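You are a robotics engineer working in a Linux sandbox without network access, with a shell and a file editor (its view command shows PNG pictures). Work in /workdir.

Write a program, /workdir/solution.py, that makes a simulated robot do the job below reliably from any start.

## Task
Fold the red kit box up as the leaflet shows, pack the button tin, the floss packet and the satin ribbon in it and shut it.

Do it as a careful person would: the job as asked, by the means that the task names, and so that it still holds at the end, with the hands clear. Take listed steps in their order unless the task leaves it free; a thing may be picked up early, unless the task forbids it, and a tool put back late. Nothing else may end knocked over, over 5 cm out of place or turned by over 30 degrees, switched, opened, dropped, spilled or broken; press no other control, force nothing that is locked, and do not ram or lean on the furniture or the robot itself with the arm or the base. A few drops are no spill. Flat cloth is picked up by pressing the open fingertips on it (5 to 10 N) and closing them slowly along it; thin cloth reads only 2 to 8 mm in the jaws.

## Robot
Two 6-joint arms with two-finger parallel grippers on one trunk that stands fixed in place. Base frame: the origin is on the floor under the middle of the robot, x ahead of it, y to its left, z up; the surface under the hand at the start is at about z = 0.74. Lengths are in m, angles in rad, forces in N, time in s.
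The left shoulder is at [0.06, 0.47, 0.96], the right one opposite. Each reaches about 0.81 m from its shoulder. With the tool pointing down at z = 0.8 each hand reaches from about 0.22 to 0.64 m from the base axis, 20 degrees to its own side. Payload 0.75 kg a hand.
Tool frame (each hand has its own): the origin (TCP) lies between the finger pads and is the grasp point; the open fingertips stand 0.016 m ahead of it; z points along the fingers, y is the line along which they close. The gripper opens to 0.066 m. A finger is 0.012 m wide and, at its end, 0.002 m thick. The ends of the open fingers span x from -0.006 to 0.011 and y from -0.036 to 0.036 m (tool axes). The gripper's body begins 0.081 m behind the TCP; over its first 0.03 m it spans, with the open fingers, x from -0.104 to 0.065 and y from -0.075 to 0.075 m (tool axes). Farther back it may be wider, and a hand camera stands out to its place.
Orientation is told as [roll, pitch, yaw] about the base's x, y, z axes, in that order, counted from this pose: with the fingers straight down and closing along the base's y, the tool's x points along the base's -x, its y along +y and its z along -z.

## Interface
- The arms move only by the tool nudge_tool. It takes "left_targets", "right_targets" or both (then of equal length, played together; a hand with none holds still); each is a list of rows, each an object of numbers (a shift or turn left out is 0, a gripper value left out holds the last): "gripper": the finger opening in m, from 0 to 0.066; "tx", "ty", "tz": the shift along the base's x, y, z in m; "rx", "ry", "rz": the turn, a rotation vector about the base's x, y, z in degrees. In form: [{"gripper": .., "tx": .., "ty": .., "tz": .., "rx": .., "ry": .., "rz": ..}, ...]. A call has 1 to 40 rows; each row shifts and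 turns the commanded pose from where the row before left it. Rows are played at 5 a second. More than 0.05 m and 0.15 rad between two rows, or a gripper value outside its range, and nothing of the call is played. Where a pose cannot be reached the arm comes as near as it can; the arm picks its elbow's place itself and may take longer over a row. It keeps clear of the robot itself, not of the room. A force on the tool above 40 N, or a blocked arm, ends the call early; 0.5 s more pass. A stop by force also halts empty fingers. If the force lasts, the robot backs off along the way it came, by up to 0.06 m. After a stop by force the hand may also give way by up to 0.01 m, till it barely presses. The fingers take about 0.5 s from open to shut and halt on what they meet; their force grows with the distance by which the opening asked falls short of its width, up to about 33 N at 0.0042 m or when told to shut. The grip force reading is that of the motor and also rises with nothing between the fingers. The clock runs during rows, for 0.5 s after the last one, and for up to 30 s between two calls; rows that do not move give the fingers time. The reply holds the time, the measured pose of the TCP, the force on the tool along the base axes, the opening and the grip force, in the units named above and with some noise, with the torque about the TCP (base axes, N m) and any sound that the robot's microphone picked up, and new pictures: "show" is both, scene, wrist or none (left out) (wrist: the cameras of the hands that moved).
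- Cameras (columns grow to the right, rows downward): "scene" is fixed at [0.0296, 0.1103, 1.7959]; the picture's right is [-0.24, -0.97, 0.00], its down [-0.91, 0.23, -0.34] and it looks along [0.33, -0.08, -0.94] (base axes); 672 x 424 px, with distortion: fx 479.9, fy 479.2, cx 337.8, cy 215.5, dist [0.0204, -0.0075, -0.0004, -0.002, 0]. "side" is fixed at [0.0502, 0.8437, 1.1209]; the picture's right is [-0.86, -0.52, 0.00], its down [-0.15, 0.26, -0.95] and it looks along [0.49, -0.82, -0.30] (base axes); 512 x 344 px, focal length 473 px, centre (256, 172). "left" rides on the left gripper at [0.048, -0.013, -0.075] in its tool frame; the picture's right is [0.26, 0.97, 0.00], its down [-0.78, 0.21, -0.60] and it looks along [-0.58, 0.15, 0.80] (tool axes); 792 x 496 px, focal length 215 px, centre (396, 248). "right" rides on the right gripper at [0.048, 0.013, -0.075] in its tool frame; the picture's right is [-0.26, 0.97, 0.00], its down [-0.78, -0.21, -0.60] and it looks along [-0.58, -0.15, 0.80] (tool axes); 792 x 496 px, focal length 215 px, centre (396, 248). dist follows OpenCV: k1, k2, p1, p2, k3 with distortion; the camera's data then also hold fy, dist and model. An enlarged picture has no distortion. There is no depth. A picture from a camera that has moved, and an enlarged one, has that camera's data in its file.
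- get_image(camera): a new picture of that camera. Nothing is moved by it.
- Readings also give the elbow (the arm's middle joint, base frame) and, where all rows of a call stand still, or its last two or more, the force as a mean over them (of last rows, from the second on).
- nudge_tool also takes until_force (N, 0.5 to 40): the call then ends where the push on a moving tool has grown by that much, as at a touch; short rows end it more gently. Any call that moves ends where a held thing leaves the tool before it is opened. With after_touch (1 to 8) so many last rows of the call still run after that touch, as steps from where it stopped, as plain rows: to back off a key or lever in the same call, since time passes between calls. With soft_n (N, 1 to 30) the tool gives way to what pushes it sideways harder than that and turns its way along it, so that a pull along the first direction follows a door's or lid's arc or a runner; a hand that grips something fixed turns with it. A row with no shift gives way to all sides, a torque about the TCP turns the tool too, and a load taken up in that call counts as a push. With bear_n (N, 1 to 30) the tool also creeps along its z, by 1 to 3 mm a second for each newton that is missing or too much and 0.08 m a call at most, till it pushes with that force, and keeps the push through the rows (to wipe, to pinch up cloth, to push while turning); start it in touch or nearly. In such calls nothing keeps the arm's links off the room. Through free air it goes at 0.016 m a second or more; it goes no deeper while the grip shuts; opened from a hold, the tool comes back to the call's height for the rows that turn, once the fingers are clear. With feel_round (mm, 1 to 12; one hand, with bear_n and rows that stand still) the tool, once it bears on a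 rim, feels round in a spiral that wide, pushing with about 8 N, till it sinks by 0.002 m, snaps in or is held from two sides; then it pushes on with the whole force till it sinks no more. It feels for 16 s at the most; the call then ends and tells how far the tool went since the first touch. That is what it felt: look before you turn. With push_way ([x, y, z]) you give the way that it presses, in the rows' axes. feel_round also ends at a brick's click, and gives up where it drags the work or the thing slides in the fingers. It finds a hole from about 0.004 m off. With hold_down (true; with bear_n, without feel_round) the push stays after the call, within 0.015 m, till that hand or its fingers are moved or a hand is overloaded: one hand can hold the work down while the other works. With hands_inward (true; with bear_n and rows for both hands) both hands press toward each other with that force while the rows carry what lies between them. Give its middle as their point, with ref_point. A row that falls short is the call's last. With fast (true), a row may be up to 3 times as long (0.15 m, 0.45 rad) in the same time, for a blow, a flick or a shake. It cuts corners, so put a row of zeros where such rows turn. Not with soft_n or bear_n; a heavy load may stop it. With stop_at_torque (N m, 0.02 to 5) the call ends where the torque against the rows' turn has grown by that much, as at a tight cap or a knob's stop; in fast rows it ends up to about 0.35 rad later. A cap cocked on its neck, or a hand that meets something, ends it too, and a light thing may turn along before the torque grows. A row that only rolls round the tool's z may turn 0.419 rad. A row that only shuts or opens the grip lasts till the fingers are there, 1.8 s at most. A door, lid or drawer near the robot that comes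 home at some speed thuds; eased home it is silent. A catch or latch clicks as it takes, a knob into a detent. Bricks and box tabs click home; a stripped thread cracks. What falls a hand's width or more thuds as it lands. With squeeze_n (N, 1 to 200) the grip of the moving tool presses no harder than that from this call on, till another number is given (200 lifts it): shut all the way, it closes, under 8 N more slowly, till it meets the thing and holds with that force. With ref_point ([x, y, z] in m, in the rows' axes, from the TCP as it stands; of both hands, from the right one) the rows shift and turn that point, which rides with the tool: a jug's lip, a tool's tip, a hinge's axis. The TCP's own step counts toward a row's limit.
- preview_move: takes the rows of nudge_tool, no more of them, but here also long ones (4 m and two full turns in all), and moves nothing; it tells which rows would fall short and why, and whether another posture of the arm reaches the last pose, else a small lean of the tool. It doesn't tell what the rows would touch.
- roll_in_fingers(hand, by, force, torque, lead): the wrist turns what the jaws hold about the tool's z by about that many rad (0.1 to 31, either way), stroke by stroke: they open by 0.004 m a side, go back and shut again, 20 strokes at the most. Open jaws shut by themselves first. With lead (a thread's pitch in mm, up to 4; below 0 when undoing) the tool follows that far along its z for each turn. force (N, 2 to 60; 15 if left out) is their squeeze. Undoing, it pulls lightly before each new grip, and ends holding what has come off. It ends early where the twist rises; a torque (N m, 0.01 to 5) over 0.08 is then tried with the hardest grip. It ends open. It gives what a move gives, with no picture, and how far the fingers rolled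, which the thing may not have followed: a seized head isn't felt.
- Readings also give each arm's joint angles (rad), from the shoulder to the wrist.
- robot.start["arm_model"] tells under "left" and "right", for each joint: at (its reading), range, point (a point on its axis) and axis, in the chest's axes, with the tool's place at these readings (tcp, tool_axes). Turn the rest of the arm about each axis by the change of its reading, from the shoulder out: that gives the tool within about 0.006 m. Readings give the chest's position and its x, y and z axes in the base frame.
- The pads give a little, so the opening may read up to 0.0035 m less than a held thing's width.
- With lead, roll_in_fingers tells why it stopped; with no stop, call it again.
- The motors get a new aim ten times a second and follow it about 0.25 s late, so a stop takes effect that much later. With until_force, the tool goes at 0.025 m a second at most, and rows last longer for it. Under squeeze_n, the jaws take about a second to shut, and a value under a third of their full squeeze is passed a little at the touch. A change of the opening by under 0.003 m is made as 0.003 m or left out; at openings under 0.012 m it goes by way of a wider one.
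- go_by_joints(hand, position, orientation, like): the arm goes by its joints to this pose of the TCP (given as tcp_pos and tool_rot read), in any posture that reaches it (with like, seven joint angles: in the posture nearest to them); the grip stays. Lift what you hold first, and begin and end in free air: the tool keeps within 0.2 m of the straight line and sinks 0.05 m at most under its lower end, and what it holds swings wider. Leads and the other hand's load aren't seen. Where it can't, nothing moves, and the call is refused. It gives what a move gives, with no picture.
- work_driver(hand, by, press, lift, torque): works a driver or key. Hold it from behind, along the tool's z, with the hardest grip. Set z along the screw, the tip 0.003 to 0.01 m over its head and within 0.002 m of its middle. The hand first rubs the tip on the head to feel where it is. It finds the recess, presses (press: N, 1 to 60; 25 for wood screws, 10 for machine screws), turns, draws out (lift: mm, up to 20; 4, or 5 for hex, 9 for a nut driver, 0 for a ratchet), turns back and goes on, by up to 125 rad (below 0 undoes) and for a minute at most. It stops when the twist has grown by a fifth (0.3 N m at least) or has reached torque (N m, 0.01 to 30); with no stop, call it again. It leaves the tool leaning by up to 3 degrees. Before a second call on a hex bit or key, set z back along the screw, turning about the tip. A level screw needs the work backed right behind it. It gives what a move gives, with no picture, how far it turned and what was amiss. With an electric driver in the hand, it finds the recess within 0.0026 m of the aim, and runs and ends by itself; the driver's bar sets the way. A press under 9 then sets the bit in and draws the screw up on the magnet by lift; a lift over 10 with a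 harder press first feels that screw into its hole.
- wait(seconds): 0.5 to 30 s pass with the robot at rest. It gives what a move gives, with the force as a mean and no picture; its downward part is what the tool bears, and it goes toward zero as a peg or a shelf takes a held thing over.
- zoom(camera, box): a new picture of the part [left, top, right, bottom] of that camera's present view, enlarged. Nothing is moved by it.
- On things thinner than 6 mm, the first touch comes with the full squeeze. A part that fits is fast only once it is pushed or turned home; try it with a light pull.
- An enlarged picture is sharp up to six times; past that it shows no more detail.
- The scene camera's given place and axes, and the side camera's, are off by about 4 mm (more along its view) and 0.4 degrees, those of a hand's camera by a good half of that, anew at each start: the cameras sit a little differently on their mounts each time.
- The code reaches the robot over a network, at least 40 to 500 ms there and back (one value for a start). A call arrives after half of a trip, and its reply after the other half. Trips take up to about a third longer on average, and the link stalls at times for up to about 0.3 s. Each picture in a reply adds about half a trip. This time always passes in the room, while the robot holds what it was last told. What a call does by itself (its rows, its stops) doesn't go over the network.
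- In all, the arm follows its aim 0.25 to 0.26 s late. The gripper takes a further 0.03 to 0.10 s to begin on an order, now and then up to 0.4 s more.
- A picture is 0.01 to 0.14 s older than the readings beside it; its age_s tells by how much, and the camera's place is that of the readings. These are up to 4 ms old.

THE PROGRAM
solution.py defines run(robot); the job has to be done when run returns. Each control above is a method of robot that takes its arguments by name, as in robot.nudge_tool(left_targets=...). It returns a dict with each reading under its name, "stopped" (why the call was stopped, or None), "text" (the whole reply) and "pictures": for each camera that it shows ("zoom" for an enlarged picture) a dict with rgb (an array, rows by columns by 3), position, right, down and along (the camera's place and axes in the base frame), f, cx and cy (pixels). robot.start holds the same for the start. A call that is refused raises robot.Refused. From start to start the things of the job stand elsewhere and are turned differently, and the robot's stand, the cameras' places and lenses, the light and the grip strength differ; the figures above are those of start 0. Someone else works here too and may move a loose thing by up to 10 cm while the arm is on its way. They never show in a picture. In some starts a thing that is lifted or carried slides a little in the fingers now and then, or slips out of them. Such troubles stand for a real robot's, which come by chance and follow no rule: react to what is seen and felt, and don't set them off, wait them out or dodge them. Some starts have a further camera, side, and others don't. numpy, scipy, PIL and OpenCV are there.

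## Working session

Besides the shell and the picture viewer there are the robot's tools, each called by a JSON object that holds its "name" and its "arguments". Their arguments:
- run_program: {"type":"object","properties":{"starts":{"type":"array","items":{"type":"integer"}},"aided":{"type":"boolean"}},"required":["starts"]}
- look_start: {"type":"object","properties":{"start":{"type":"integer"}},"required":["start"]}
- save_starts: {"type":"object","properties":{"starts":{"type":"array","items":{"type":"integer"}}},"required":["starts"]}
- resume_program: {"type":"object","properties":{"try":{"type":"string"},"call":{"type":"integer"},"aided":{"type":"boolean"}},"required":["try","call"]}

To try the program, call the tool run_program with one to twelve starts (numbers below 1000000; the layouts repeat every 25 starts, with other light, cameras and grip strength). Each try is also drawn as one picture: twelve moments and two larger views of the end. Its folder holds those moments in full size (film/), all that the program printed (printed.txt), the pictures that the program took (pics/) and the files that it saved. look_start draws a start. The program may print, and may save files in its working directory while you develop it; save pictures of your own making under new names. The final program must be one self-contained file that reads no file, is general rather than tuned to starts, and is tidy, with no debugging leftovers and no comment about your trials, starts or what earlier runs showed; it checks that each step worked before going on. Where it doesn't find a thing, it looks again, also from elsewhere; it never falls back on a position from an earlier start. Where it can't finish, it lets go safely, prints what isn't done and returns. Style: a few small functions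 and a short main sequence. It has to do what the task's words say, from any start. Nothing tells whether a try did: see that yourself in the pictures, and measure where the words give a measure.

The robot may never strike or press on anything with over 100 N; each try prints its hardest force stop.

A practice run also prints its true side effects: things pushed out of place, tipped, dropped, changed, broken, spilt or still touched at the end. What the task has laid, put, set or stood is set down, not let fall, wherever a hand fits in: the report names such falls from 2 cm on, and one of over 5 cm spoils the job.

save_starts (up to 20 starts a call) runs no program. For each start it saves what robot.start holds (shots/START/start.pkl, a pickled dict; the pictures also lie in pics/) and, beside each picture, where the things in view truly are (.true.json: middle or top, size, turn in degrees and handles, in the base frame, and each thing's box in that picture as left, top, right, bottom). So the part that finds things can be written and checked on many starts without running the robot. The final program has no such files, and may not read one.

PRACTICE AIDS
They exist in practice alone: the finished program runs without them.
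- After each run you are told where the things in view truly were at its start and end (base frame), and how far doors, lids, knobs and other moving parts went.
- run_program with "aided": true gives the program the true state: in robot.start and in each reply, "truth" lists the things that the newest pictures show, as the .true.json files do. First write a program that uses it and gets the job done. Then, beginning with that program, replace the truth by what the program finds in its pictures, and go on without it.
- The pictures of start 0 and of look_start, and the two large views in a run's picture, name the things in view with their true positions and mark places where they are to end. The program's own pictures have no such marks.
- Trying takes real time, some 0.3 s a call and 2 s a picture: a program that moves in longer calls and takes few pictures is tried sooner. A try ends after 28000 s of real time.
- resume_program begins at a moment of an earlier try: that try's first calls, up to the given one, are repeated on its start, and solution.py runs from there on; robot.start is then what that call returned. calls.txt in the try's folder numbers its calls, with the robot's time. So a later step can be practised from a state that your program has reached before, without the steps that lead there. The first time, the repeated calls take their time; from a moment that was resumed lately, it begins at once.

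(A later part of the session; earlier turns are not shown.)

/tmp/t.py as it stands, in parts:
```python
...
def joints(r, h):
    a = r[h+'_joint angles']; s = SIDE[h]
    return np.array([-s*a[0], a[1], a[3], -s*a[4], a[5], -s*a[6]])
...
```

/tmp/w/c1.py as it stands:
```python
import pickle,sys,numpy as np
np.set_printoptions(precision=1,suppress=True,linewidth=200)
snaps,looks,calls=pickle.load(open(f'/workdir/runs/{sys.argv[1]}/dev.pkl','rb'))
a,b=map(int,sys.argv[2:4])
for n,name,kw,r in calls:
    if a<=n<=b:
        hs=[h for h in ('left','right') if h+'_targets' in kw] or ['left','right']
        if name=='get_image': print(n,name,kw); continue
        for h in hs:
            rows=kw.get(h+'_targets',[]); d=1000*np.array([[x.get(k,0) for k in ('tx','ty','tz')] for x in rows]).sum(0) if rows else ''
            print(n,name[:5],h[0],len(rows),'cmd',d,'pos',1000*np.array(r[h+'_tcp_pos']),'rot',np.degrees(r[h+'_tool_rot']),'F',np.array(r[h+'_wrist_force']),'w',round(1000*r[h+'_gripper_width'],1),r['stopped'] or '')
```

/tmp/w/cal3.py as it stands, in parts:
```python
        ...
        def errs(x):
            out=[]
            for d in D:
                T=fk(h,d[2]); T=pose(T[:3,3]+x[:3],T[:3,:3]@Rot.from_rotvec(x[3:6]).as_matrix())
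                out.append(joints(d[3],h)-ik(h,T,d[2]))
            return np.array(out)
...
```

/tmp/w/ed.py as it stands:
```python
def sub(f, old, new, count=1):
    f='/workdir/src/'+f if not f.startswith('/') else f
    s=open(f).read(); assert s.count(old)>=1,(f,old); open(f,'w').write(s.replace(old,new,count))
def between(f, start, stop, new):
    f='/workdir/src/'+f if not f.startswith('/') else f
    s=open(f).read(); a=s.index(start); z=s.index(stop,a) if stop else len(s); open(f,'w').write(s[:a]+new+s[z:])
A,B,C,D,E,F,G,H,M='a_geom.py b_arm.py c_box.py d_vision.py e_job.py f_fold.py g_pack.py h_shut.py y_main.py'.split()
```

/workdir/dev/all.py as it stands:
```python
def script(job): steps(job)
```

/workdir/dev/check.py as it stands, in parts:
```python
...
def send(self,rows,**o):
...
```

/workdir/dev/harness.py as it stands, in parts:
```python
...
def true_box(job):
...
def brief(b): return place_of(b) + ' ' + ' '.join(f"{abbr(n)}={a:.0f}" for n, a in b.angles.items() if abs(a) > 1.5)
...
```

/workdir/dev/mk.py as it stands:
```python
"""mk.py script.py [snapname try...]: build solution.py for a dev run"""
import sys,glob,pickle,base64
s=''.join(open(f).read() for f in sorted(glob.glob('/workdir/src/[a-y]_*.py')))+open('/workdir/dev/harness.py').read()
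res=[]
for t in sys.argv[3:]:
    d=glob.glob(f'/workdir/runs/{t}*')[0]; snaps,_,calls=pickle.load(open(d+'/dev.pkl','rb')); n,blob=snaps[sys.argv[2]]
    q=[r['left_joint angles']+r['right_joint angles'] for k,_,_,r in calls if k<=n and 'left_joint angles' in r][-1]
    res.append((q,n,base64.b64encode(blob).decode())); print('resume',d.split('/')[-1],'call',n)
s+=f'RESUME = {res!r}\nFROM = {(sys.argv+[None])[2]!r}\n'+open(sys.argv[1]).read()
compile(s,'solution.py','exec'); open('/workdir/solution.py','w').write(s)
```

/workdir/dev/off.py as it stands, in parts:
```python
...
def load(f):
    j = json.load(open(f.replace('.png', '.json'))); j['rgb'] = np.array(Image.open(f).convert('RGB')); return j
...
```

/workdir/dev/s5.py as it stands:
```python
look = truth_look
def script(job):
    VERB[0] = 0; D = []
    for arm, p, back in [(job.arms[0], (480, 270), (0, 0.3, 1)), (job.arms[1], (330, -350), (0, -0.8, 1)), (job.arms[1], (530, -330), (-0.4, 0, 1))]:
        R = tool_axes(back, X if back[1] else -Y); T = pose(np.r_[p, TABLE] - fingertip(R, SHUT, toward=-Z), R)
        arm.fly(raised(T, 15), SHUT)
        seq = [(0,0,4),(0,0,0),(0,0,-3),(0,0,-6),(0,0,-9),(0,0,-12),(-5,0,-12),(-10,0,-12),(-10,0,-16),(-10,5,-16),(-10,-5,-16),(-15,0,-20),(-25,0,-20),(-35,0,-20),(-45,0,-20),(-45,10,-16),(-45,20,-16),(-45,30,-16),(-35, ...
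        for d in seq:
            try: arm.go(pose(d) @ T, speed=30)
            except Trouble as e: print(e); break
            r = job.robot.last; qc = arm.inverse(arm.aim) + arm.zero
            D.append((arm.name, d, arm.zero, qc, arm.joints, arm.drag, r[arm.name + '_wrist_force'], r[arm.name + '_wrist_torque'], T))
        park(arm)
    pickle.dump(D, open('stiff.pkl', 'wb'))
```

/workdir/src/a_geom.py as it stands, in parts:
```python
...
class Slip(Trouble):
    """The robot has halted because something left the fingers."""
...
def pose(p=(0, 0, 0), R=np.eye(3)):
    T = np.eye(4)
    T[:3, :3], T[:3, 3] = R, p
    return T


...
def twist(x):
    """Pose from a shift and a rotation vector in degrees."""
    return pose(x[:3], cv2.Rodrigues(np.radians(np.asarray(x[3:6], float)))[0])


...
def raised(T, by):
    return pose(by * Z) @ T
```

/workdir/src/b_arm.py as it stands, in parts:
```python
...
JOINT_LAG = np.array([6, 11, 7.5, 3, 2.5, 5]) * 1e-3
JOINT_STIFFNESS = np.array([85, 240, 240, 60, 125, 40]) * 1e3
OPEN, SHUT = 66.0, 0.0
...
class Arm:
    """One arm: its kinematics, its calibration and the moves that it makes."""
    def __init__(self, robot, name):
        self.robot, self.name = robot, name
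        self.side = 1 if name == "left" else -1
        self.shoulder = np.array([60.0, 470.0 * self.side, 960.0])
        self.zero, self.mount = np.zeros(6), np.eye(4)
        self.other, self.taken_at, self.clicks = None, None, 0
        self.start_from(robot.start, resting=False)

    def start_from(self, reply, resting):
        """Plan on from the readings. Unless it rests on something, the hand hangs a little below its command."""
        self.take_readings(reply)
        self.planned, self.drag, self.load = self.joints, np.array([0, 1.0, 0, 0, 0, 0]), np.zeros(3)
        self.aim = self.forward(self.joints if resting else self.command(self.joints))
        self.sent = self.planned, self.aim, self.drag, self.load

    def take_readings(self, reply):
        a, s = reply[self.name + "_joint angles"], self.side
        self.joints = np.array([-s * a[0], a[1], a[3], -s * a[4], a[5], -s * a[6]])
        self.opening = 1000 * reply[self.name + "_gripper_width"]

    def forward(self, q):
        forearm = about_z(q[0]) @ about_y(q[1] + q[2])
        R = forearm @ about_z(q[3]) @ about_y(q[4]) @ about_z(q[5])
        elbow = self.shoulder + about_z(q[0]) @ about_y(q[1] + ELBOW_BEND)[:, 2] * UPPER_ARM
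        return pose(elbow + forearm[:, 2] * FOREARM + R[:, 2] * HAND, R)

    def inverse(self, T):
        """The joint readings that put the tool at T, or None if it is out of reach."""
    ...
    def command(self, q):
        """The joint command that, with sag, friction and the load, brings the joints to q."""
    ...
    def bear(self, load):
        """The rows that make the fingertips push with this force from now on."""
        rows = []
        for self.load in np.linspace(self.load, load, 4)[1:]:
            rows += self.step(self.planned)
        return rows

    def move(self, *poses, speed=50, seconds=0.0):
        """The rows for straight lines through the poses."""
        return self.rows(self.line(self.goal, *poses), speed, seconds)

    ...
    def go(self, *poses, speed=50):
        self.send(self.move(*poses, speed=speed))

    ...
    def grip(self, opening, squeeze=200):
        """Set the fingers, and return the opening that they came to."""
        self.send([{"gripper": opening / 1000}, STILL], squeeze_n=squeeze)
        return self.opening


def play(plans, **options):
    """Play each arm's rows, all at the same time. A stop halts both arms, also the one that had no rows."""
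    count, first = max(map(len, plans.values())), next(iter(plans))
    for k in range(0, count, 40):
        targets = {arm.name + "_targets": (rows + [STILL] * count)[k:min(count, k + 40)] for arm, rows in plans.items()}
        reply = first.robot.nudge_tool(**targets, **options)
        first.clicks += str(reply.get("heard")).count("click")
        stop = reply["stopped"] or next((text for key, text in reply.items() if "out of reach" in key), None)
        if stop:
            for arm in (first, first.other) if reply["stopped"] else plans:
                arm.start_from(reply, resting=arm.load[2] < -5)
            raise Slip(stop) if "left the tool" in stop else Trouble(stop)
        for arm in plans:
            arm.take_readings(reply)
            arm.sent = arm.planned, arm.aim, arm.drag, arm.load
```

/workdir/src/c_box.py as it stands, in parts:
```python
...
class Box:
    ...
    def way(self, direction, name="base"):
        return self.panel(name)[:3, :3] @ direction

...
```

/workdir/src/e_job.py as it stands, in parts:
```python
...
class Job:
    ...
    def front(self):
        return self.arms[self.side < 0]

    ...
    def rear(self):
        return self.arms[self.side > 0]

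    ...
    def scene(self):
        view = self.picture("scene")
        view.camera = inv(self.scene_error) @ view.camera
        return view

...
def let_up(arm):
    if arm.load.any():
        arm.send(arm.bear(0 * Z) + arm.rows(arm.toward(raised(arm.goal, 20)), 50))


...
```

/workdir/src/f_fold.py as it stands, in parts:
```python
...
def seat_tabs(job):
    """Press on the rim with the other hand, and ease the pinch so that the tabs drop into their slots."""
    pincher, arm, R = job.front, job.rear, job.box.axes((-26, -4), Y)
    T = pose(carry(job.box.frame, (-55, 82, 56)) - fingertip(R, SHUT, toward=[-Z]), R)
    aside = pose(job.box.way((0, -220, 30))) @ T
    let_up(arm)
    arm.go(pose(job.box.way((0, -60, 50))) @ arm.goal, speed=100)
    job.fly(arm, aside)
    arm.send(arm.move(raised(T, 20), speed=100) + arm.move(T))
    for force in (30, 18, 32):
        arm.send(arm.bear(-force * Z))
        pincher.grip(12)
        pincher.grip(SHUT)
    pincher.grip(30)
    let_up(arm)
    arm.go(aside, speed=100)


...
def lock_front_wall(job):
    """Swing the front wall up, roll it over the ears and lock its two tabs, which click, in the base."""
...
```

```bash
cd /workdir; cp -r src /tmp/w/src_064; cat > dev/r65.py <<'EOF'
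def script(job):
    global follow, raise_front_wall, hold, stand_side
    r = job.robot; real = follow, raise_front_wall, hold, stand_side
    job.rear.load = job.box.way(5 * Y) - 25 * Z
    def first(arm, stations, **o):
        global follow, raise_front_wall, hold, stand_side
        follow, raise_front_wall, hold, stand_side = real; del arm.go
        for a in job.arms: a.start_from(r.start, resting=a.load[2] < -5)
        VERB[0] = 1
        raise Slip('x')
    follow = first; raise_front_wall = hold = stand_side = job.front.go = lambda *a, **k: None
    lock_front_wall(job); job.scene(); print(brief(true_box(job)[0]))
EOF
python3 dev/mk.py dev/r65.py front 056_start31
```

```text
resume 056_start31 call 176
```

{"name": "resume_program", "arguments": {"try": "056_start31", "call": 188, "aided": true}}

```text
start 31: the program ran to its end; ended at 538 s after 19 calls; force stops 0; side effects: none; picture: runs/065_start31/film.png
truly, at the start (base frame, m): red kit box middle [0.443, -0.066, 0.741], turned 5.0 degrees; button tin middle [0.654, 0.322, 0.749], turned 73.0 degrees; red kit box inside top [0.442, -0.065, 0.742], turned 5.0 degrees; floss packet middle [0.349, 0.343, 0.749], turned 29.0 degrees; satin ribbon middle [0.47, -0.402, 0.749], turned 156.0 degrees; red kit box lid middle [0.424, 0.151, 0.741], turned to 0.0 degrees (shut 90.0, open 0.0); red kit box left lid wing middle [0.326, 0.146, 0.741], turned to 0.0 degrees (shut 90.0, open 0.0); red kit box lid flap middle [0.416, 0.253, 0.741], turned to 0.0 degrees (shut 90.0, open 0.0); red kit box back wall middle [0.433, 0.044, 0.741], turned to -0.0 degrees (shut 90.0, open 0.0); red kit box left back ear middle [0.327, 0.034, 0.741], turned to 0.0 degrees (shut 90.0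, open 0.0); red kit box right lid wing middle [0.522, 0.163, 0.741], turned to 0.0 degrees (shut 90.0, open 0.0); red kit box left side middle [0.336, -0.075, 0.741], turned to -0.0 degrees (shut 90.0, open 0.0); red kit box right back ear middle [0.54, 0.052, 0.741], turned to 0.0 degrees (shut 90.0, open 0.0); red kit box left front ear middle [0.346, -0.187, 0.741], turned to -0.0 degrees (shut 90.0, open 0.0); red kit box front wall middle [0.452, -0.177, 0.741], turned to -0.0 degrees (shut 90.0, open 0.0); red kit box wall top middle [0.454, -0.205, 0.741], turned to -0.0 degrees (shut 90.0, open 0.0)
truly, at the end (base frame, m): red kit box middle [0.388, 0.038, 0.741], turned 2.0 degrees; button tin middle [0.654, 0.322, 0.749], turned 73.0 degrees; red kit box inside top [0.388, 0.039, 0.742], turned 2.0 degrees; floss packet middle [0.442, 0.436, 0.749], turned 0.0 degrees; satin ribbon middle [0.47, -0.402, 0.749], turned 156.0 degrees; red kit box right front ear middle [0.443, -0.042, 0.767], turned to 89.6 degrees (shut 90.0, open 0.0); red kit box front wall middle [0.391, -0.046, 0.767], turned to 89.5 degrees (shut 90.0, open 0.0); red kit box inner wall middle [0.391, -0.041, 0.767], turned to 84.1 degrees (shut 90.0, open 0.0); red kit box wall top middle [0.391, -0.044, 0.793], turned to 95.1 degrees (shut 90.0, open 0.0); red kit box left front ear middle [0.339, -0.046, 0.767], turned to 89.6 degrees (shut 90.0, open 0.0); red kit box right side middle [0.469, 0.042, 0.767], turned to 89.8 degrees (shut 90.0, open 0.0); red kit box left side middle [0.307, 0.035, 0.767], turned to 89.8 degrees (shut 90.0, open 0.0); red kit box right back ear middle [0.464, 0.152, 0.767], turned to -0.7 degrees (shut 90.0, open 0.0); red kit box back wall middle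 [0.383, 0.149, 0.741], turned to -0.0 degrees (shut 90.0, open 0.0); red kit box left back ear middle [0.298, 0.144, 0.767], turned to -8.0 degrees (shut 90.0, open 0.0); red kit box lid middle [0.378, 0.256, 0.741], turned to 0.0 degrees (shut 90.0, open 0.0)
truly, parts that move: red kit box lid turns from 90 (shut) to 0 (open) degrees: 0 at the start, 0 to 0.2 on the way, 0 at the end; red kit box left lid wing turns from 90 (shut) to 0 (open) degrees: 0 at the start, 0 to 0.1 on the way, 0.1 at the end; red kit box lid flap turns from 90 (shut) to 0 (open) degrees: 0 at the start, 0 to 0.3 on the way, 0.3 at the end; red kit box back wall turns from 90 (shut) to 0 (open) degrees: -0 at the start, -1 to 0.1 on the way, -0 at the end; red kit box left back ear turns from 90 (shut) to 0 (open) degrees: 0 at the start, -20.7 to 0 on the way, -8 at the end; red kit box right lid wing turns from 90 (shut) to 0 (open) degrees: 0 at the start, 0 to 0.1 on the way, 0.1 at the end; red kit box left side turns from 90 (shut) to 0 (open) degrees: -0 at the start, -0 to 146.5 on the way, 89.8 at the end; red kit box right back ear turns from 90 (shut) to 0 (open) degrees: 0 at the start, -8.7 to 0.1 on the way, -0.7 at the end
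```

```bash
cd /workdir; grep -v '^$' runs/065*/printed.txt | grep -v "seat_tabs.*err" | cut -c1-190; python3 dev/mk.py dev/r65.py front 055_start4
```

```text
#177 t=496 l despite_slip<__exit__<roll_over err[ 0.5  0.5 -0.6] rot[ 0.  -0.3  0. ] F[ 6.1 -1.6 16.5] w=0.0
#178 t=502 r follow<roll_over<lock_front_wall err[ 6.2 -4.8  9.5] rot[-0.3 -0.4 -0.2] F[-10.6 -18.4   6.8] w=11.6
#179 t=504 r pinch_hem<lock_front_wall<script err[ 7.1 -5.9  9.4] rot[-0.4 -0.2 -0.4] F[ -9.7 -15.6   5.4] w=24.7
#180 t=508 r pinch_hem<lock_front_wall<script err[10.2 -4.9  8.6] rot[ 0.3 -1.2 -0.1] F[ -6.9 -11.1   3.8] w=5.9
  #186 !!  click, click grip<seat_tabs<lock_front_wall
Traceback (most recent call last):
  File "solution.py", line 1755, in run
    script(job)
    ~~~~~~^^^^^
  File "solution.py", line 1772, in script
    lock_front_wall(job); job.scene(); print(brief(true_box(job)[0]))
    ~~~~~~~~~~~~~~~^^^^^
  File "solution.py", line 1182, in lock_front_wall
    seat_tabs(job)
    ~~~~~~~~~^^^^^
  File "solution.py", line 1148, in seat_tabs
    let_up(arm)
    ~~~~~~^^^^^
  File "solution.py", line 751, in let_up
    arm.send(arm.bear(0 * Z) + arm.rows(arm.toward(raised(arm.goal, 20)), 50))
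    ~~~~~~~~^^^^^^^^^^^^^^^^^^^^^^^^^^^^^^^^^^^^^^^^^^^^^^^^^^^^^^^^^^^^^^^^^^
  File "solution.py", line 221, in send
    play({self: rows}, **options)
    ~~~~^^^^^^^^^^^^^^^^^^^^^^^^^
  File "solution.py", line 1727, in play
    try: _play(plans, **o)
         ~~~~~^^^^^^^^^^^^
  File "solution.py", line 270, in play
    raise Slip(stop) if "left the tool" in stop else Trouble(stop)
<run_path>.Trouble: row 6 (row 6: the arm would meet the other arm; short by 0.003 m and 0.0 rad)
resume 055_start4 call 181
```

{"name": "resume_program", "arguments": {"try": "055_start4", "call": 193, "aided": true}}

```text
refused: try: one of 064_start75, 064_start46, 064_start38, 064_start77, 064_start37, 064_start44, 064_start39, 064_start40, 064_start43, 064_start16, 064_start45, 065_start31
```

```bash
cd /workdir; grep -v '^$' runs/066*/printed.txt | grep -v "seat_tabs.*err" | cut -c1-190
```

```text
grep: runs/066*/printed.txt: No such file or directory
```

```bash
cd /workdir; grep "seat_tabs.*err" runs/065*/printed.txt | cut -c1-150; python3 /tmp/w/c1.py 065_start31 176 196 | cut -c1-150;  python3 /tmp/w/c1.py 056_start31 176 181 | cut -c1-150; grep -n "#17[0-9]\|#19[0-9]" runs/056_start31/printed.txt | cut -c1-150
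```

```text
#181 t=510 l let_up<seat_tabs<lock_front_wall err[ 2.9 -1.4  8.8] rot[-0.6 -1.2 -0.1] F[ 4.5 -3.3 -5.3] w=0.0
#182 t=512 l seat_tabs<lock_front_wall<script err[ 4.8 -2.4 10.3] rot[-0.8 -0.9  0.3] F[ 5.  -5.1 -3. ] w=0.0
#183 t=520 l fly<fly<seat_tabs err[ 3.4 -4.3 10.2] rot[ 0.9  0.7 -0.5] F[ 1.8 -0.7  3.3] w=0.0
#184 t=524 l seat_tabs<lock_front_wall<script err[ 3.3 -1.2  8.4] rot[0.5 0.7 0.1] F[ 0.  -0.5  2.6] w=0.0
#185 t=525 l seat_tabs<lock_front_wall<script err[ 0.3  3.6 -3. ] rot[1.7 1.2 0.2] F[ 2.7  0.6 25.1] w=0.0
#186 t=526 r grip<seat_tabs<lock_front_wall err[2.  1.4 6.9] rot[ 0.1 -0.4  0.1] F[-6.5 -9.5  2.6] w=11.6
#187 t=528 r grip<seat_tabs<lock_front_wall err[1.7 1.1 6. ] rot[ 0.  -0.3  0.1] F[ -8.7 -10.4   1.5] w=5.5
#188 t=529 l seat_tabs<lock_front_wall<script err[ 1.2  4.4 -4.1] rot[1.8 1.3 0.4] F[-1.6  4.  15.7] w=0.0
#189 t=530 r grip<seat_tabs<lock_front_wall err[1.4 3.3 6. ] rot[ 0.2 -0.7  0.1] F[0.7 0.1 1.8] w=12.3
#190 t=531 r grip<seat_tabs<lock_front_wall err[1.6 3.  6. ] rot[ 0.1 -0.7  0.2] F[0.8 0.1 1.6] w=5.5
#191 t=532 l seat_tabs<lock_front_wall<script err[ 1.   5.  -4.7] rot[1.9 1.3 0.5] F[ 1.9 -5.5 30. ] w=0.0
#192 t=533 r grip<seat_tabs<lock_front_wall err[1.6 3.  6. ] rot[ 0.1 -0.7  0.2] F[0.4 1.1 1.3] w=12.3
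#193 t=534 r grip<seat_tabs<lock_front_wall err[1.9 3.3 6. ] rot[ 0.2 -0.8  0.2] F[ 0.1 -0.9  1. ] w=5.5
#194 t=536 r grip<seat_tabs<lock_front_wall err[0.4 3.  6.6] rot[ 0.1 -0.3  0.1] F[-7.4 -7.7  2.1] w=30.6
#195 t=538 l let_up<seat_tabs<lock_front_wall err[0. 0. 0.] rot[0. 0. 0.] F[ 2.2 -5.6 -2.5] w=0.0
177 nudge l 3 cmd [-18.9   5.  -23.4] pos [394.2 107.9 758.1] rot [ 0.7 28.8 90.1] F [ 6.1 -1.6 16.5] w 0.0 
178 nudge r 26 cmd [ -2.3   7.5 -26.4] pos [446.7 -49.9 787.7] rot [-4.2 -0.7 -2.2] F [-10.6 -18.4   6.8] w 11.6 
179 nudge r 5 cmd [-0.7  8.  -8.6] pos [447.2 -43.6 778.3] rot [-4.6 -0.5 -2.3] F [ -9.7 -15.6   5.4] w 24.7 
180 nudge r 17 cmd [ 0.3 -8.1 -0.4] pos [450.4 -51.2 777.2] rot [ 0.  -1.2 -2. ] F [ -6.9 -11.1   3.8] w 5.9 
181 nudge l 7 cmd [22.2 -7.3 58.6] pos [396.5 107.2 786.6] rot [-0.2 29.1 89.6] F [ 4.5 -3.3 -5.3] w 0.0 
182 nudge l 6 cmd [-1.3 63.2 48.2] pos [397.3 165.5 839. ] rot [-0.1 29.6 89.8] F [ 5.  -5.1 -3. ] w 0.0 
183 nudge l 37 cmd [-64.1  11.4   2.3] pos [336.2 177.4 851. ] rot [ 24.3  -0.2 -90.8] F [ 1.8 -0.7  3.3] w 0.0 
184 nudge l 18 cmd [   2.4 -220.5  -27.9] pos [339.8 -39.9 818.8] rot [ 24.   -0.5 -90.6] F [ 0.  -0.5  2.6] w 0.0 
185 nudge l 3 cmd [-14.7  22.8 -54.7] pos [337.3 -35.1 807.7] rot [ 23.4   0.7 -90.5] F [ 2.7  0.6 25.1] w 0.0 
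186 nudge r 2 cmd [0. 0. 0.] pos [442.  -45.1 775.4] rot [-0.2 -0.4 -1.8] F [-6.5 -9.5  2.6] w 11.6 
187 nudge r 2 cmd [0. 0. 0.] pos [442.  -45.1 775.4] rot [-0.3 -0.4 -1.8] F [ -8.7 -10.4   1.5] w 5.5 
188 nudge l 3 cmd [ 6.1 -9.7 21.4] pos [337.2 -34.4 806.5] rot [ 23.4   0.7 -90.4] F [-1.6  4.  15.7] w 0.0 
189 nudge r 2 cmd [0. 0. 0.] pos [442.3 -43.3 775.4] rot [-0.1 -0.8 -1.8] F [0.7 0.1 1.8] w 12.3 
190 nudge r 2 cmd [0. 0. 0.] pos [442.4 -43.2 775.4] rot [-0.1 -0.8 -1.8] F [0.8 0.1 1.6] w 5.5 
191 nudge l 3 cmd [ -7.2  11.4 -24.9] pos [337.4 -34.2 806.5] rot [ 23.4   0.8 -90.4] F [ 1.9 -5.5 30. ] w 0.0 
192 nudge r 2 cmd [0. 0. 0.] pos [442.6 -43.2 775.3] rot [-0.1 -0.9 -1.8] F [0.4 1.1 1.3] w 12.3 
193 nudge r 2 cmd [0. 0. 0.] pos [442.6 -43.2 775.3] rot [-0.1 -0.9 -1.8] F [ 0.1 -0.9  1. ] w 5.5 
194 nudge r 2 cmd [0. 0. 0.] pos [441.1 -43.8 775.4] rot [-0.2 -0.4 -1.9] F [-7.4 -7.7  2.1] w 30.6 
195 nudge l 7 cmd [ 16.7 -29.9  95.3] pos [338.3 -39.7 831.5] rot [ 23.9   0.  -90.5] F [ 2.2 -5.6 -2.5] w 0.0 
176 get_image {'camera': 'right'}
177 get_image {'camera': 'scene'}
178 nudge l 7 cmd [21.8 -7.3 58.9] pos [392.2 103.5 776.8] rot [ 1.4 28.6 90.6] F [ 6.2 -5.4 -3.9] w 0.0 
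179 nudge l 11 cmd [ -1.4   6.7 -15.4] pos [394.9 108.4 774.6] rot [ 1.3 28.8 90.5] F [ 1.8 -0.8  2.9] w 0.0 
180 nudge l 7 cmd [-20.6   5.2 -43.3] pos [394.  109.5 758.3] rot [ 1.5 28.6 90.5] F [-0.7  5.7 27.8] w 0.0 
181 nudge r 14 cmd [ 61.2 161.  -88.5] pos [460.6  20.1 793.9] rot [ -0.7  19.9 -92. ] F [0.3 0.5 2.5] w 66.0 
32:  #170 F front 19/20 (395,33,0.8) ERR [0.7 4.8] 0.0  
33:  #176 F front 43/50 (395,35,0.6) ERR [0.5 7.2] -0.2  
34:== front #176 t=461
37:  #197 F (396,35,1.5) ERR [0.7 8.4] -0.1  
```

```bash
cd /workdir; cat > /tmp/w/aim.py <<'EOF'
import glob,pickle,sys,types
exec(''.join(open(f).read() for f in sorted(glob.glob('/workdir/src/[a-y]_*.py'))))
np.set_printoptions(precision=1,suppress=True,linewidth=200)
for f in sorted(glob.glob('/workdir/runs/0[56]*/dev.pkl')):
    try: snaps,looks,calls=pickle.load(open(f,'rb'))
    except Exception: continue
    for i,(n,name,kw,r) in enumerate(calls):
        if not r['stopped']: continue
        for h in ('left','right'):
            arm=Arm(types.SimpleNamespace(start=r),h); q0=arm.joints.copy()
            later=[(k[h+'_targets'],rr) for _,_,k,rr in calls[i+1:i+14] if h+'_targets' in k][:4]
            def f_(x,show=False):
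                T=arm.forward(q0+x*1e-3); errs=[]; q=q0.copy(); arm.load=np.zeros(3)
                for rows,rr in later:
                    for row in rows:
                        g=lambda *ks:np.array([row.get(k,0) for k in ks])
                        T=pose(T[:3,3]+1000*g('tx','ty','tz'),twist([0,0,0,*g('rx','ry','rz')])[:3,:3]@T[:3,:3])
                        qc=arm.inverse(T)
                        if qc is None: continue
                        arm.drag=np.zeros(6); mid=qc-(arm.command(qc)-qc); q=np.clip(q,mid-JOINT_LAG,mid+JOINT_LAG)
                    arm.take_readings(rr); errs.append(1000*(arm.joints-q))
                return np.concatenate(errs[2:])
            if len(later)<3: continue
            s=least_squares(f_,np.zeros(6),diff_step=None); x=s.x
            print(f.split('/')[-2],n,h[0],'mov' if h+'_targets' in kw else 'idl',x,(arm.forward(q0+x*1e-3)-arm.forward(q0))[:3,3],'res',abs(s.fun).max().round(1),r['stopped'][18:60])
EOF
python3 /tmp/w/aim.py
```

```text
051_start6 440 l mov [ -0.2 -32.3  13.7  -0.2 -13.9  -2.6] [ 0.6 -0.1  9. ] res 8.2 left hand): the held thing left the tool; 
051_start6 440 r idl [ -4.5 -11.9  -4.3   7.   -0.1  -9.6] [0.8 0.3 3.9] res 3.1 left hand): the held thing left the tool; 
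055_start4 193 l mov [ -8.  -36.2  20.3   2.4 -17.5  -4.8] [-0.3 -6.  14.9] res 8.4 (left hand): the held thing left the tool;
055_start4 193 r idl [  4.6 -22.5   5.   -9.6  -6.3  11.4] [1.5 2.3 9.5] res 6.9 (left hand): the held thing left the tool;
056_start26 234 l mov [ -4.4 -41.6  26.1   4.6 -19.8   3.8] [ 1.3 -3.8 16.5] res 13.6 left hand): the held thing left the tool; 
056_start26 234 r idl [  4.4 -24.3   4.2 -11.6   0.3  14.2] [ 0.8  2.4 10.5] res 9.3 left hand): the held thing left the tool; 
056_start31 188 l idl [ -0.7 -23.9   2.3   4.1   2.4  -2.8] [ 2.3 -2.2 10.9] res 8.5 right hand): the held thing left the tool;
056_start31 188 r mov [  7.6 -29.    6.6   5.  -14.4  -0.9] [ 1.3  4.3 14.3] res 9.4 right hand): the held thing left the tool;
057_start29 194 l mov [ -4.4 -43.8  35.    7.1 -27.6   0.6] [ 1.5 -3.6 15.1] res 11.1 left hand): the held thing left the tool; 
057_start29 194 r idl [  2.8 -22.8   1.7  -6.   -4.6   8.8] [ 2.8  2.9 10.8] res 6.7 left hand): the held thing left the tool; 
057_start50 172 l mov [ -6.  -35.9  24.    4.1 -13.9  -0.3] [-0.2 -3.8 13.8] res 11.3 right hand): the force on the tool passed 
057_start50 172 r idl [  1.  -24.4   3.9  -5.7   0.4   5.4] [ 2.2  2.  10.9] res 7.9 right hand): the force on the tool passed 
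064_start38 188 l mov [ -3.4 -23.2   0.1   5.2  -1.8  -2.2] [ 2.5 -3.9 13.1] res 3.5 left hand): the held thing left the tool; 
064_start38 188 r idl [  0.  -18.8  -1.2 -11.2  -1.   12.5] [3.5 1.8 9.2] res 2.0 left hand): the held thing left the tool; 
064_start43 238 l mov [ -2.7 -29.9   3.8   3.2  -6.4  -2.8] [ 2.9 -4.7 15.6] res 5.0 left hand): the held thing left the tool; 
064_start43 238 r idl [ -0.8 -19.4  -1.   -0.4  -3.3  -5. ] [ 4.2  2.6 10. ] res 4.4 left hand): the held thing left the tool; 
064_start46 331 l mov [  0.9 -24.4  -0.9  -2.8  -0.1   0.6] [ 2.2 -2.3 13.9] res 2.0 (left hand): the held thing left the tool;
064_start46 331 r idl [ -2.9 -18.2  -1.1   5.7  -3.2  -8.7] [0.4 0.4 4.3] res 1.7 (left hand): the held thing left the tool;
```

```bash
cd /workdir; cat > /tmp/w/e62.py <<'EOF'
exec(open('/tmp/w/ed.py').read())
sub(B,'''JOINT_STIFFNESS =''','''JOINT_DROOP = np.array([0, 21, 0, 0, 0, 0]) * 1e-3
JOINT_STIFFNESS =''')
between(B,'        self.start_from(robot.start, resting=False)','    def take_readings','''        self.start_from(robot.start)

    def start_from(self, reply):
        """Plan on from the readings of an arm at rest, which hangs a little below its command."""
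        self.take_readings(reply)
        self.planned, self.drag, self.load = self.joints, np.sign(JOINT_DROOP), np.zeros(3)
        self.aim = self.forward(self.joints - JOINT_DROOP)
        self.sent = self.planned, self.aim, self.drag, self.load

''')
sub(B,'arm.start_from(reply, resting=arm.load[2] < -5)','arm.start_from(reply)')
sub(F,'''    aside = pose(job.box.way((0, -220, 30))) @ T
''','''    over, aside = T @ pose(-20 * Z), pose(job.box.way((0, -220, 30))) @ T
''')
sub(F,'arm.send(arm.move(raised(T, 20), speed=100) + arm.move(T))','arm.send(arm.move(over, speed=100) + arm.move(T))')
sub(F,'''    pincher.grip(30)
    let_up(arm)
    arm.go(aside, speed=100)
''','''    pincher.grip(30)
    arm.send(arm.bear(0 * Z) + arm.move(over) + arm.move(aside, speed=100))
''')
sub('/workdir/dev/r65.py',', resting=a.load[2] < -5','')
EOF
python3 /tmp/w/e62.py; head -3 runs/065_start31/calls.txt; tail -2 runs/065_start31/calls.txt; python3 dev/mk.py dev/r65.py front 056_start31; for s in 1 -1; do python3 dev/check.py $s /tmp/w/s5.py 0 0 > /tmp/w/n$s.txt 2>&1 & done; wait; for s in 1 -1; do grep -c FAIL /tmp/w/n$s.txt; grep "seat_tabs" /tmp/w/o$s.txt | grep -v grip | cut -c1-170; echo; grep "seat_tabs" /tmp/w/n$s.txt | grep -v grip| cut -c1-170; done
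```

```text
1 2.8 s nudge_tool
2 6.0 s nudge_tool
3 6.1 s get_image
206 535.7 s nudge_tool
207 537.5 s nudge_tool
resume 056_start31 call 176
0
let_up<seat_tabs<lock_front_wall       L n 8 q2<0.67 q4 0.8 q5 0.54..0.57 q6 1.7 | table 38 hand 52 |
go<seat_tabs<lock_front_wall           L n 6 q2<0.61 q4 0.7 q5 0.57..0.66 q6 1.7 | hand 56 |
fly<fly<seat_tabs<lock_front_wall      L n37 q2<0.43 q4 0.7 q5 0.58..0.74 q6 1.7 |  |
seat_tabs<lock_front_wall              L n19 q2<0.88 q4 0.7 q5 0.59..1.05 q6 0.2 | hand 24 slab 53 | fing near front ear 9
let_up<seat_tabs<lock_front_wall       L n 8 q2<0.88 q4 0.5 q5 1.01..1.05 q6 0.2 | hand 24 slab 53 | fing near front ear 9
go<seat_tabs<lock_front_wall           L n14 q2<0.82 q4 0.7 q5 0.58..1.03 q6 0.1 | hand 26 | fing inner 21

let_up<seat_tabs<lock_front_wall       L n 8 q2<0.67 q4 0.8 q5 0.54..0.57 q6 1.7 | table 38 hand 52 |
go<seat_tabs<lock_front_wall           L n 6 q2<0.61 q4 0.7 q5 0.57..0.66 q6 1.7 | hand 56 |
fly<fly<seat_tabs<lock_front_wall      L n37 q2<0.43 q4 0.7 q5 0.58..0.74 q6 1.7 |  |
seat_tabs<lock_front_wall              L n18 q2<0.88 q4 0.7 q5 0.59..1.04 q6 0.1 | hand 33 slab 53 | fing near front ear 9
seat_tabs<lock_front_wall              L n21 q2<0.87 q4 0.7 q5 0.58..1.04 q6 0.1 | hand 33 slab 53 | fing inner 12
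0
let_up<seat_tabs<lock_front_wall       L n 8 q2<0.67 q4 0.8 q5 0.54..0.57 q6 1.7 | table 38 hand 51 |
go<seat_tabs<lock_front_wall           L n 6 q2<0.61 q4 0.7 q5 0.57..0.66 q6 1.7 | hand 55 |
fly<fly<seat_tabs<lock_front_wall      L n37 q2<0.43 q4 0.7 q5 0.58..0.74 q6 1.7 |  |
seat_tabs<lock_front_wall              L n19 q2<0.88 q4 0.7 q5 0.59..1.05 q6 0.2 | hand 25 slab 53 | fing near front ear 9
let_up<seat_tabs<lock_front_wall       L n 8 q2<0.88 q4 0.5 q5 1.01..1.05 q6 0.2 | hand 25 slab 53 | fing near front ear 9
go<seat_tabs<lock_front_wall           L n14 q2<0.82 q4 0.7 q5 0.58..1.03 q6 0.1 | hand 27 | fing inner 21

let_up<seat_tabs<lock_front_wall       L n 8 q2<0.67 q4 0.8 q5 0.54..0.57 q6 1.7 | table 38 hand 51 |
go<seat_tabs<lock_front_wall           L n 6 q2<0.61 q4 0.7 q5 0.57..0.66 q6 1.7 | hand 55 |
fly<fly<seat_tabs<lock_front_wall      L n37 q2<0.43 q4 0.7 q5 0.58..0.74 q6 1.7 |  |
seat_tabs<lock_front_wall              L n18 q2<0.88 q4 0.7 q5 0.59..1.04 q6 0.1 | hand 33 slab 53 | fing near front ear 9
seat_tabs<lock_front_wall              L n21 q2<0.87 q4 0.7 q5 0.58..1.04 q6 0.1 | hand 33 slab 53 | fing inner 12
```

{"name": "resume_program", "arguments": {"try": "065_start31", "call": 188, "aided": true}}

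```text
start 31: the program ran to its end; ended at 548 s after 23 calls; force stops 0; side effects: none; picture: runs/066_start31/film.png
truly, at the start (base frame, m): red kit box middle [0.443, -0.066, 0.741], turned 5.0 degrees; button tin middle [0.654, 0.322, 0.749], turned 73.0 degrees; red kit box inside top [0.442, -0.065, 0.742], turned 5.0 degrees; floss packet middle [0.349, 0.343, 0.749], turned 29.0 degrees; satin ribbon middle [0.47, -0.402, 0.749], turned 156.0 degrees; red kit box lid middle [0.424, 0.151, 0.741], turned to 0.0 degrees (shut 90.0, open 0.0); red kit box left lid wing middle [0.326, 0.146, 0.741], turned to 0.0 degrees (shut 90.0, open 0.0); red kit box lid flap middle [0.416, 0.253, 0.741], turned to 0.0 degrees (shut 90.0, open 0.0); red kit box back wall middle [0.433, 0.044, 0.741], turned to -0.0 degrees (shut 90.0, open 0.0); red kit box left back ear middle [0.327, 0.034, 0.741], turned to 0.0 degrees (shut 90.0, open 0.0); red kit box right lid wing middle [0.522, 0.163, 0.741], turned to 0.0 degrees (shut 90.0, open 0.0); red kit box left side middle [0.336, -0.075, 0.741], turned to -0.0 degrees (shut 90.0, open 0.0); red kit box right back ear middle [0.54, 0.052, 0.741], turned to 0.0 degrees (shut 90.0, open 0.0); red kit box left front ear middle [0.346, -0.187, 0.741], turned to -0.0 degrees (shut 90.0, open 0.0); red kit box front wall middle [0.452, -0.177, 0.741], turned to -0.0 degrees (shut 90.0, open 0.0); red kit box wall top middle [0.454, -0.205, 0.741], turned to -0.0 degrees (shut 90.0, open 0.0)
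truly, at the end (base frame, m): red kit box middle [0.387, 0.038, 0.741], turned 1.0 degrees; button tin middle [0.654, 0.322, 0.749], turned 73.0 degrees; red kit box inside top [0.387, 0.039, 0.742], turned 1.0 degrees; floss packet middle [0.442, 0.436, 0.749], turned 0.0 degrees; satin ribbon middle [0.47, -0.402, 0.749], turned 156.0 degrees; red kit box left back ear middle [0.299, 0.146, 0.767], turned to -8.0 degrees (shut 90.0, open 0.0); red kit box wall top middle [0.389, -0.044, 0.793], turned to 95.7 degrees (shut 90.0, open 0.0); red kit box back wall middle [0.384, 0.149, 0.741], turned to -0.0 degrees (shut 90.0, open 0.0); red kit box front wall middle [0.389, -0.047, 0.767], turned to 89.5 degrees (shut 90.0, open 0.0); red kit box inner wall middle [0.389, -0.042, 0.767], turned to 83.5 degrees (shut 90.0, open 0.0); red kit box left front ear middle [0.337, -0.046, 0.767], turned to 89.6 degrees (shut 90.0, open 0.0); red kit box left lid wing middle [0.283, 0.257, 0.741], turned to 0.1 degrees (shut 90.0, open 0.0); red kit box lid middle [0.381, 0.256, 0.741], turned to 0.0 degrees (shut 90.0, open 0.0); red kit box left side middle [0.305, 0.036, 0.767], turned to 89.7 degrees (shut 90.0, open 0.0); red kit box right back ear middle [0.465, 0.15, 0.767], turned to -0.8 degrees (shut 90.0, open 0.0); red kit box right lid wing middle [0.479, 0.262, 0.741], turned to 0.1 degrees (shut 90.0, open 0.0)
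truly, parts that move: red kit box lid turns from 90 (shut) to 0 (open) degrees: 0 at the start, -0.2 to 0.1 on the way, 0 at the end; red kit box left lid wing turns from 90 (shut) to 0 (open) degrees: 0 at the start, 0 to 0.1 on the way, 0.1 at the end; red kit box lid flap turns from 90 (shut) to 0 (open) degrees: 0 at the start, 0 to 0 on the way, 0 at the end; red kit box back wall turns from 90 (shut) to 0 (open) degrees: -0 at the start, -1.4 to 0.1 on the way, -0 at the end; red kit box left back ear turns from 90 (shut) to 0 (open) degrees: 0 at the start, -8 to 0 on the way, -8 at the end; red kit box right lid wing turns from 90 (shut) to 0 (open) degrees: 0 at the start, 0 to 0.1 on the way, 0.1 at the end; red kit box left side turns from 90 (shut) to 0 (open) degrees: -0 at the start, -0 to 89.7 on the way, 89.7 at the end; red kit box right back ear turns from 90 (shut) to 0 (open) degrees: 0 at the start, -0.8 to 0 on the way, -0.8 at the end
```

```bash
cd /workdir; grep -v '^$' runs/066*/printed.txt | grep -v "grip<seat_tabs.*err" | cut -c1-160
```

```text
#177 t=496 l despite_slip<__exit__<roll_over err[ 0.6  0.2 -0.1] rot[ 0.1 -0.2  0. ] F[ 1.1  3.2 25.5] w=0.0
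#178 t=502 r follow<roll_over<lock_front_wall err[ 9.  -4.2 12.1] rot[-0.  -0.7 -0.5] F[-11.2 -15.3   9.2] w=12.9
#179 t=505 r pinch_hem<lock_front_wall<script err[ 8.8 -6.2  6.2] rot[-0.2 -0.8 -0.8] F[ -8.8 -15.4   5.1] w=23.7
  #180 !!  click, click pinch_hem<lock_front_wall<script
#180 t=509 r pinch_hem<lock_front_wall<script err[10.5 -6.5  4.9] rot[-0.1 -0.9 -0.2] F[ -6.8 -11.8   3.9] w=5.7
#181 t=511 l let_up<seat_tabs<lock_front_wall err[ 0.8  0.1 -0.8] rot[ 0.1 -0.  -0.1] F[ 6.9 -5.3 -5.4] w=0.0
#182 t=513 l seat_tabs<lock_front_wall<script err[0.8 0.1 0.2] rot[0.1 0.  0.1] F[ 4.9 -4.9 -3.2] w=0.0
#183 t=521 l fly<fly<seat_tabs err[-0.3 -0.4 -0.7] rot[-0.   0.3 -0. ] F[1.8 0.  3.2] w=0.0
#184 t=525 l seat_tabs<lock_front_wall<script err[2.  1.6 0.7] rot[0.1 0.3 0.2] F[-5.4 10.7  1.7] w=0.0
#185 t=526 l seat_tabs<lock_front_wall<script err[ 1.4  1.8 -3.2] rot[0.2 0.5 0.3] F[ 0.4  2.3 28.2] w=0.0
#188 t=530 l seat_tabs<lock_front_wall<script err[ 1.3  2.5 -4.4] rot[0.5 0.6 0.3] F[-4.2  4.9 18.2] w=0.0
#191 t=533 l seat_tabs<lock_front_wall<script err[ 1.3  2.1 -4.3] rot[0.4 0.6 0.2] F[-0.7  2.8 31.8] w=0.0
#195 t=541 l seat_tabs<lock_front_wall<script err[1.  0.5 1.4] rot[-0.3  0.   0.3] F[ 2.4 -6.4 -3.3] w=0.0
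#196 t=543 r grip<lock_front_wall<script err[1.4 1.6 4. ] rot[-0.2 -0.7  0.1] F[ -9.  -10.6   2.3] w=66.0
#197 t=547 r fly<fly<stand_by err[1.4 1.9 2.9] rot[-0.5 -0.2 -0. ] F[ 7.   5.6 -1.8] w=66.0
  #198 F front 89/90    
(390,37,1.1) front=90 rim=96 inner=179 fs=90 ffe=90 ns=90 nfe=90 nbe=-8
```

```bash
cd /workdir; cp -r src /tmp/w/src_067; python3 dev/mk.py dev/all.py
```

```text
(no output)
```

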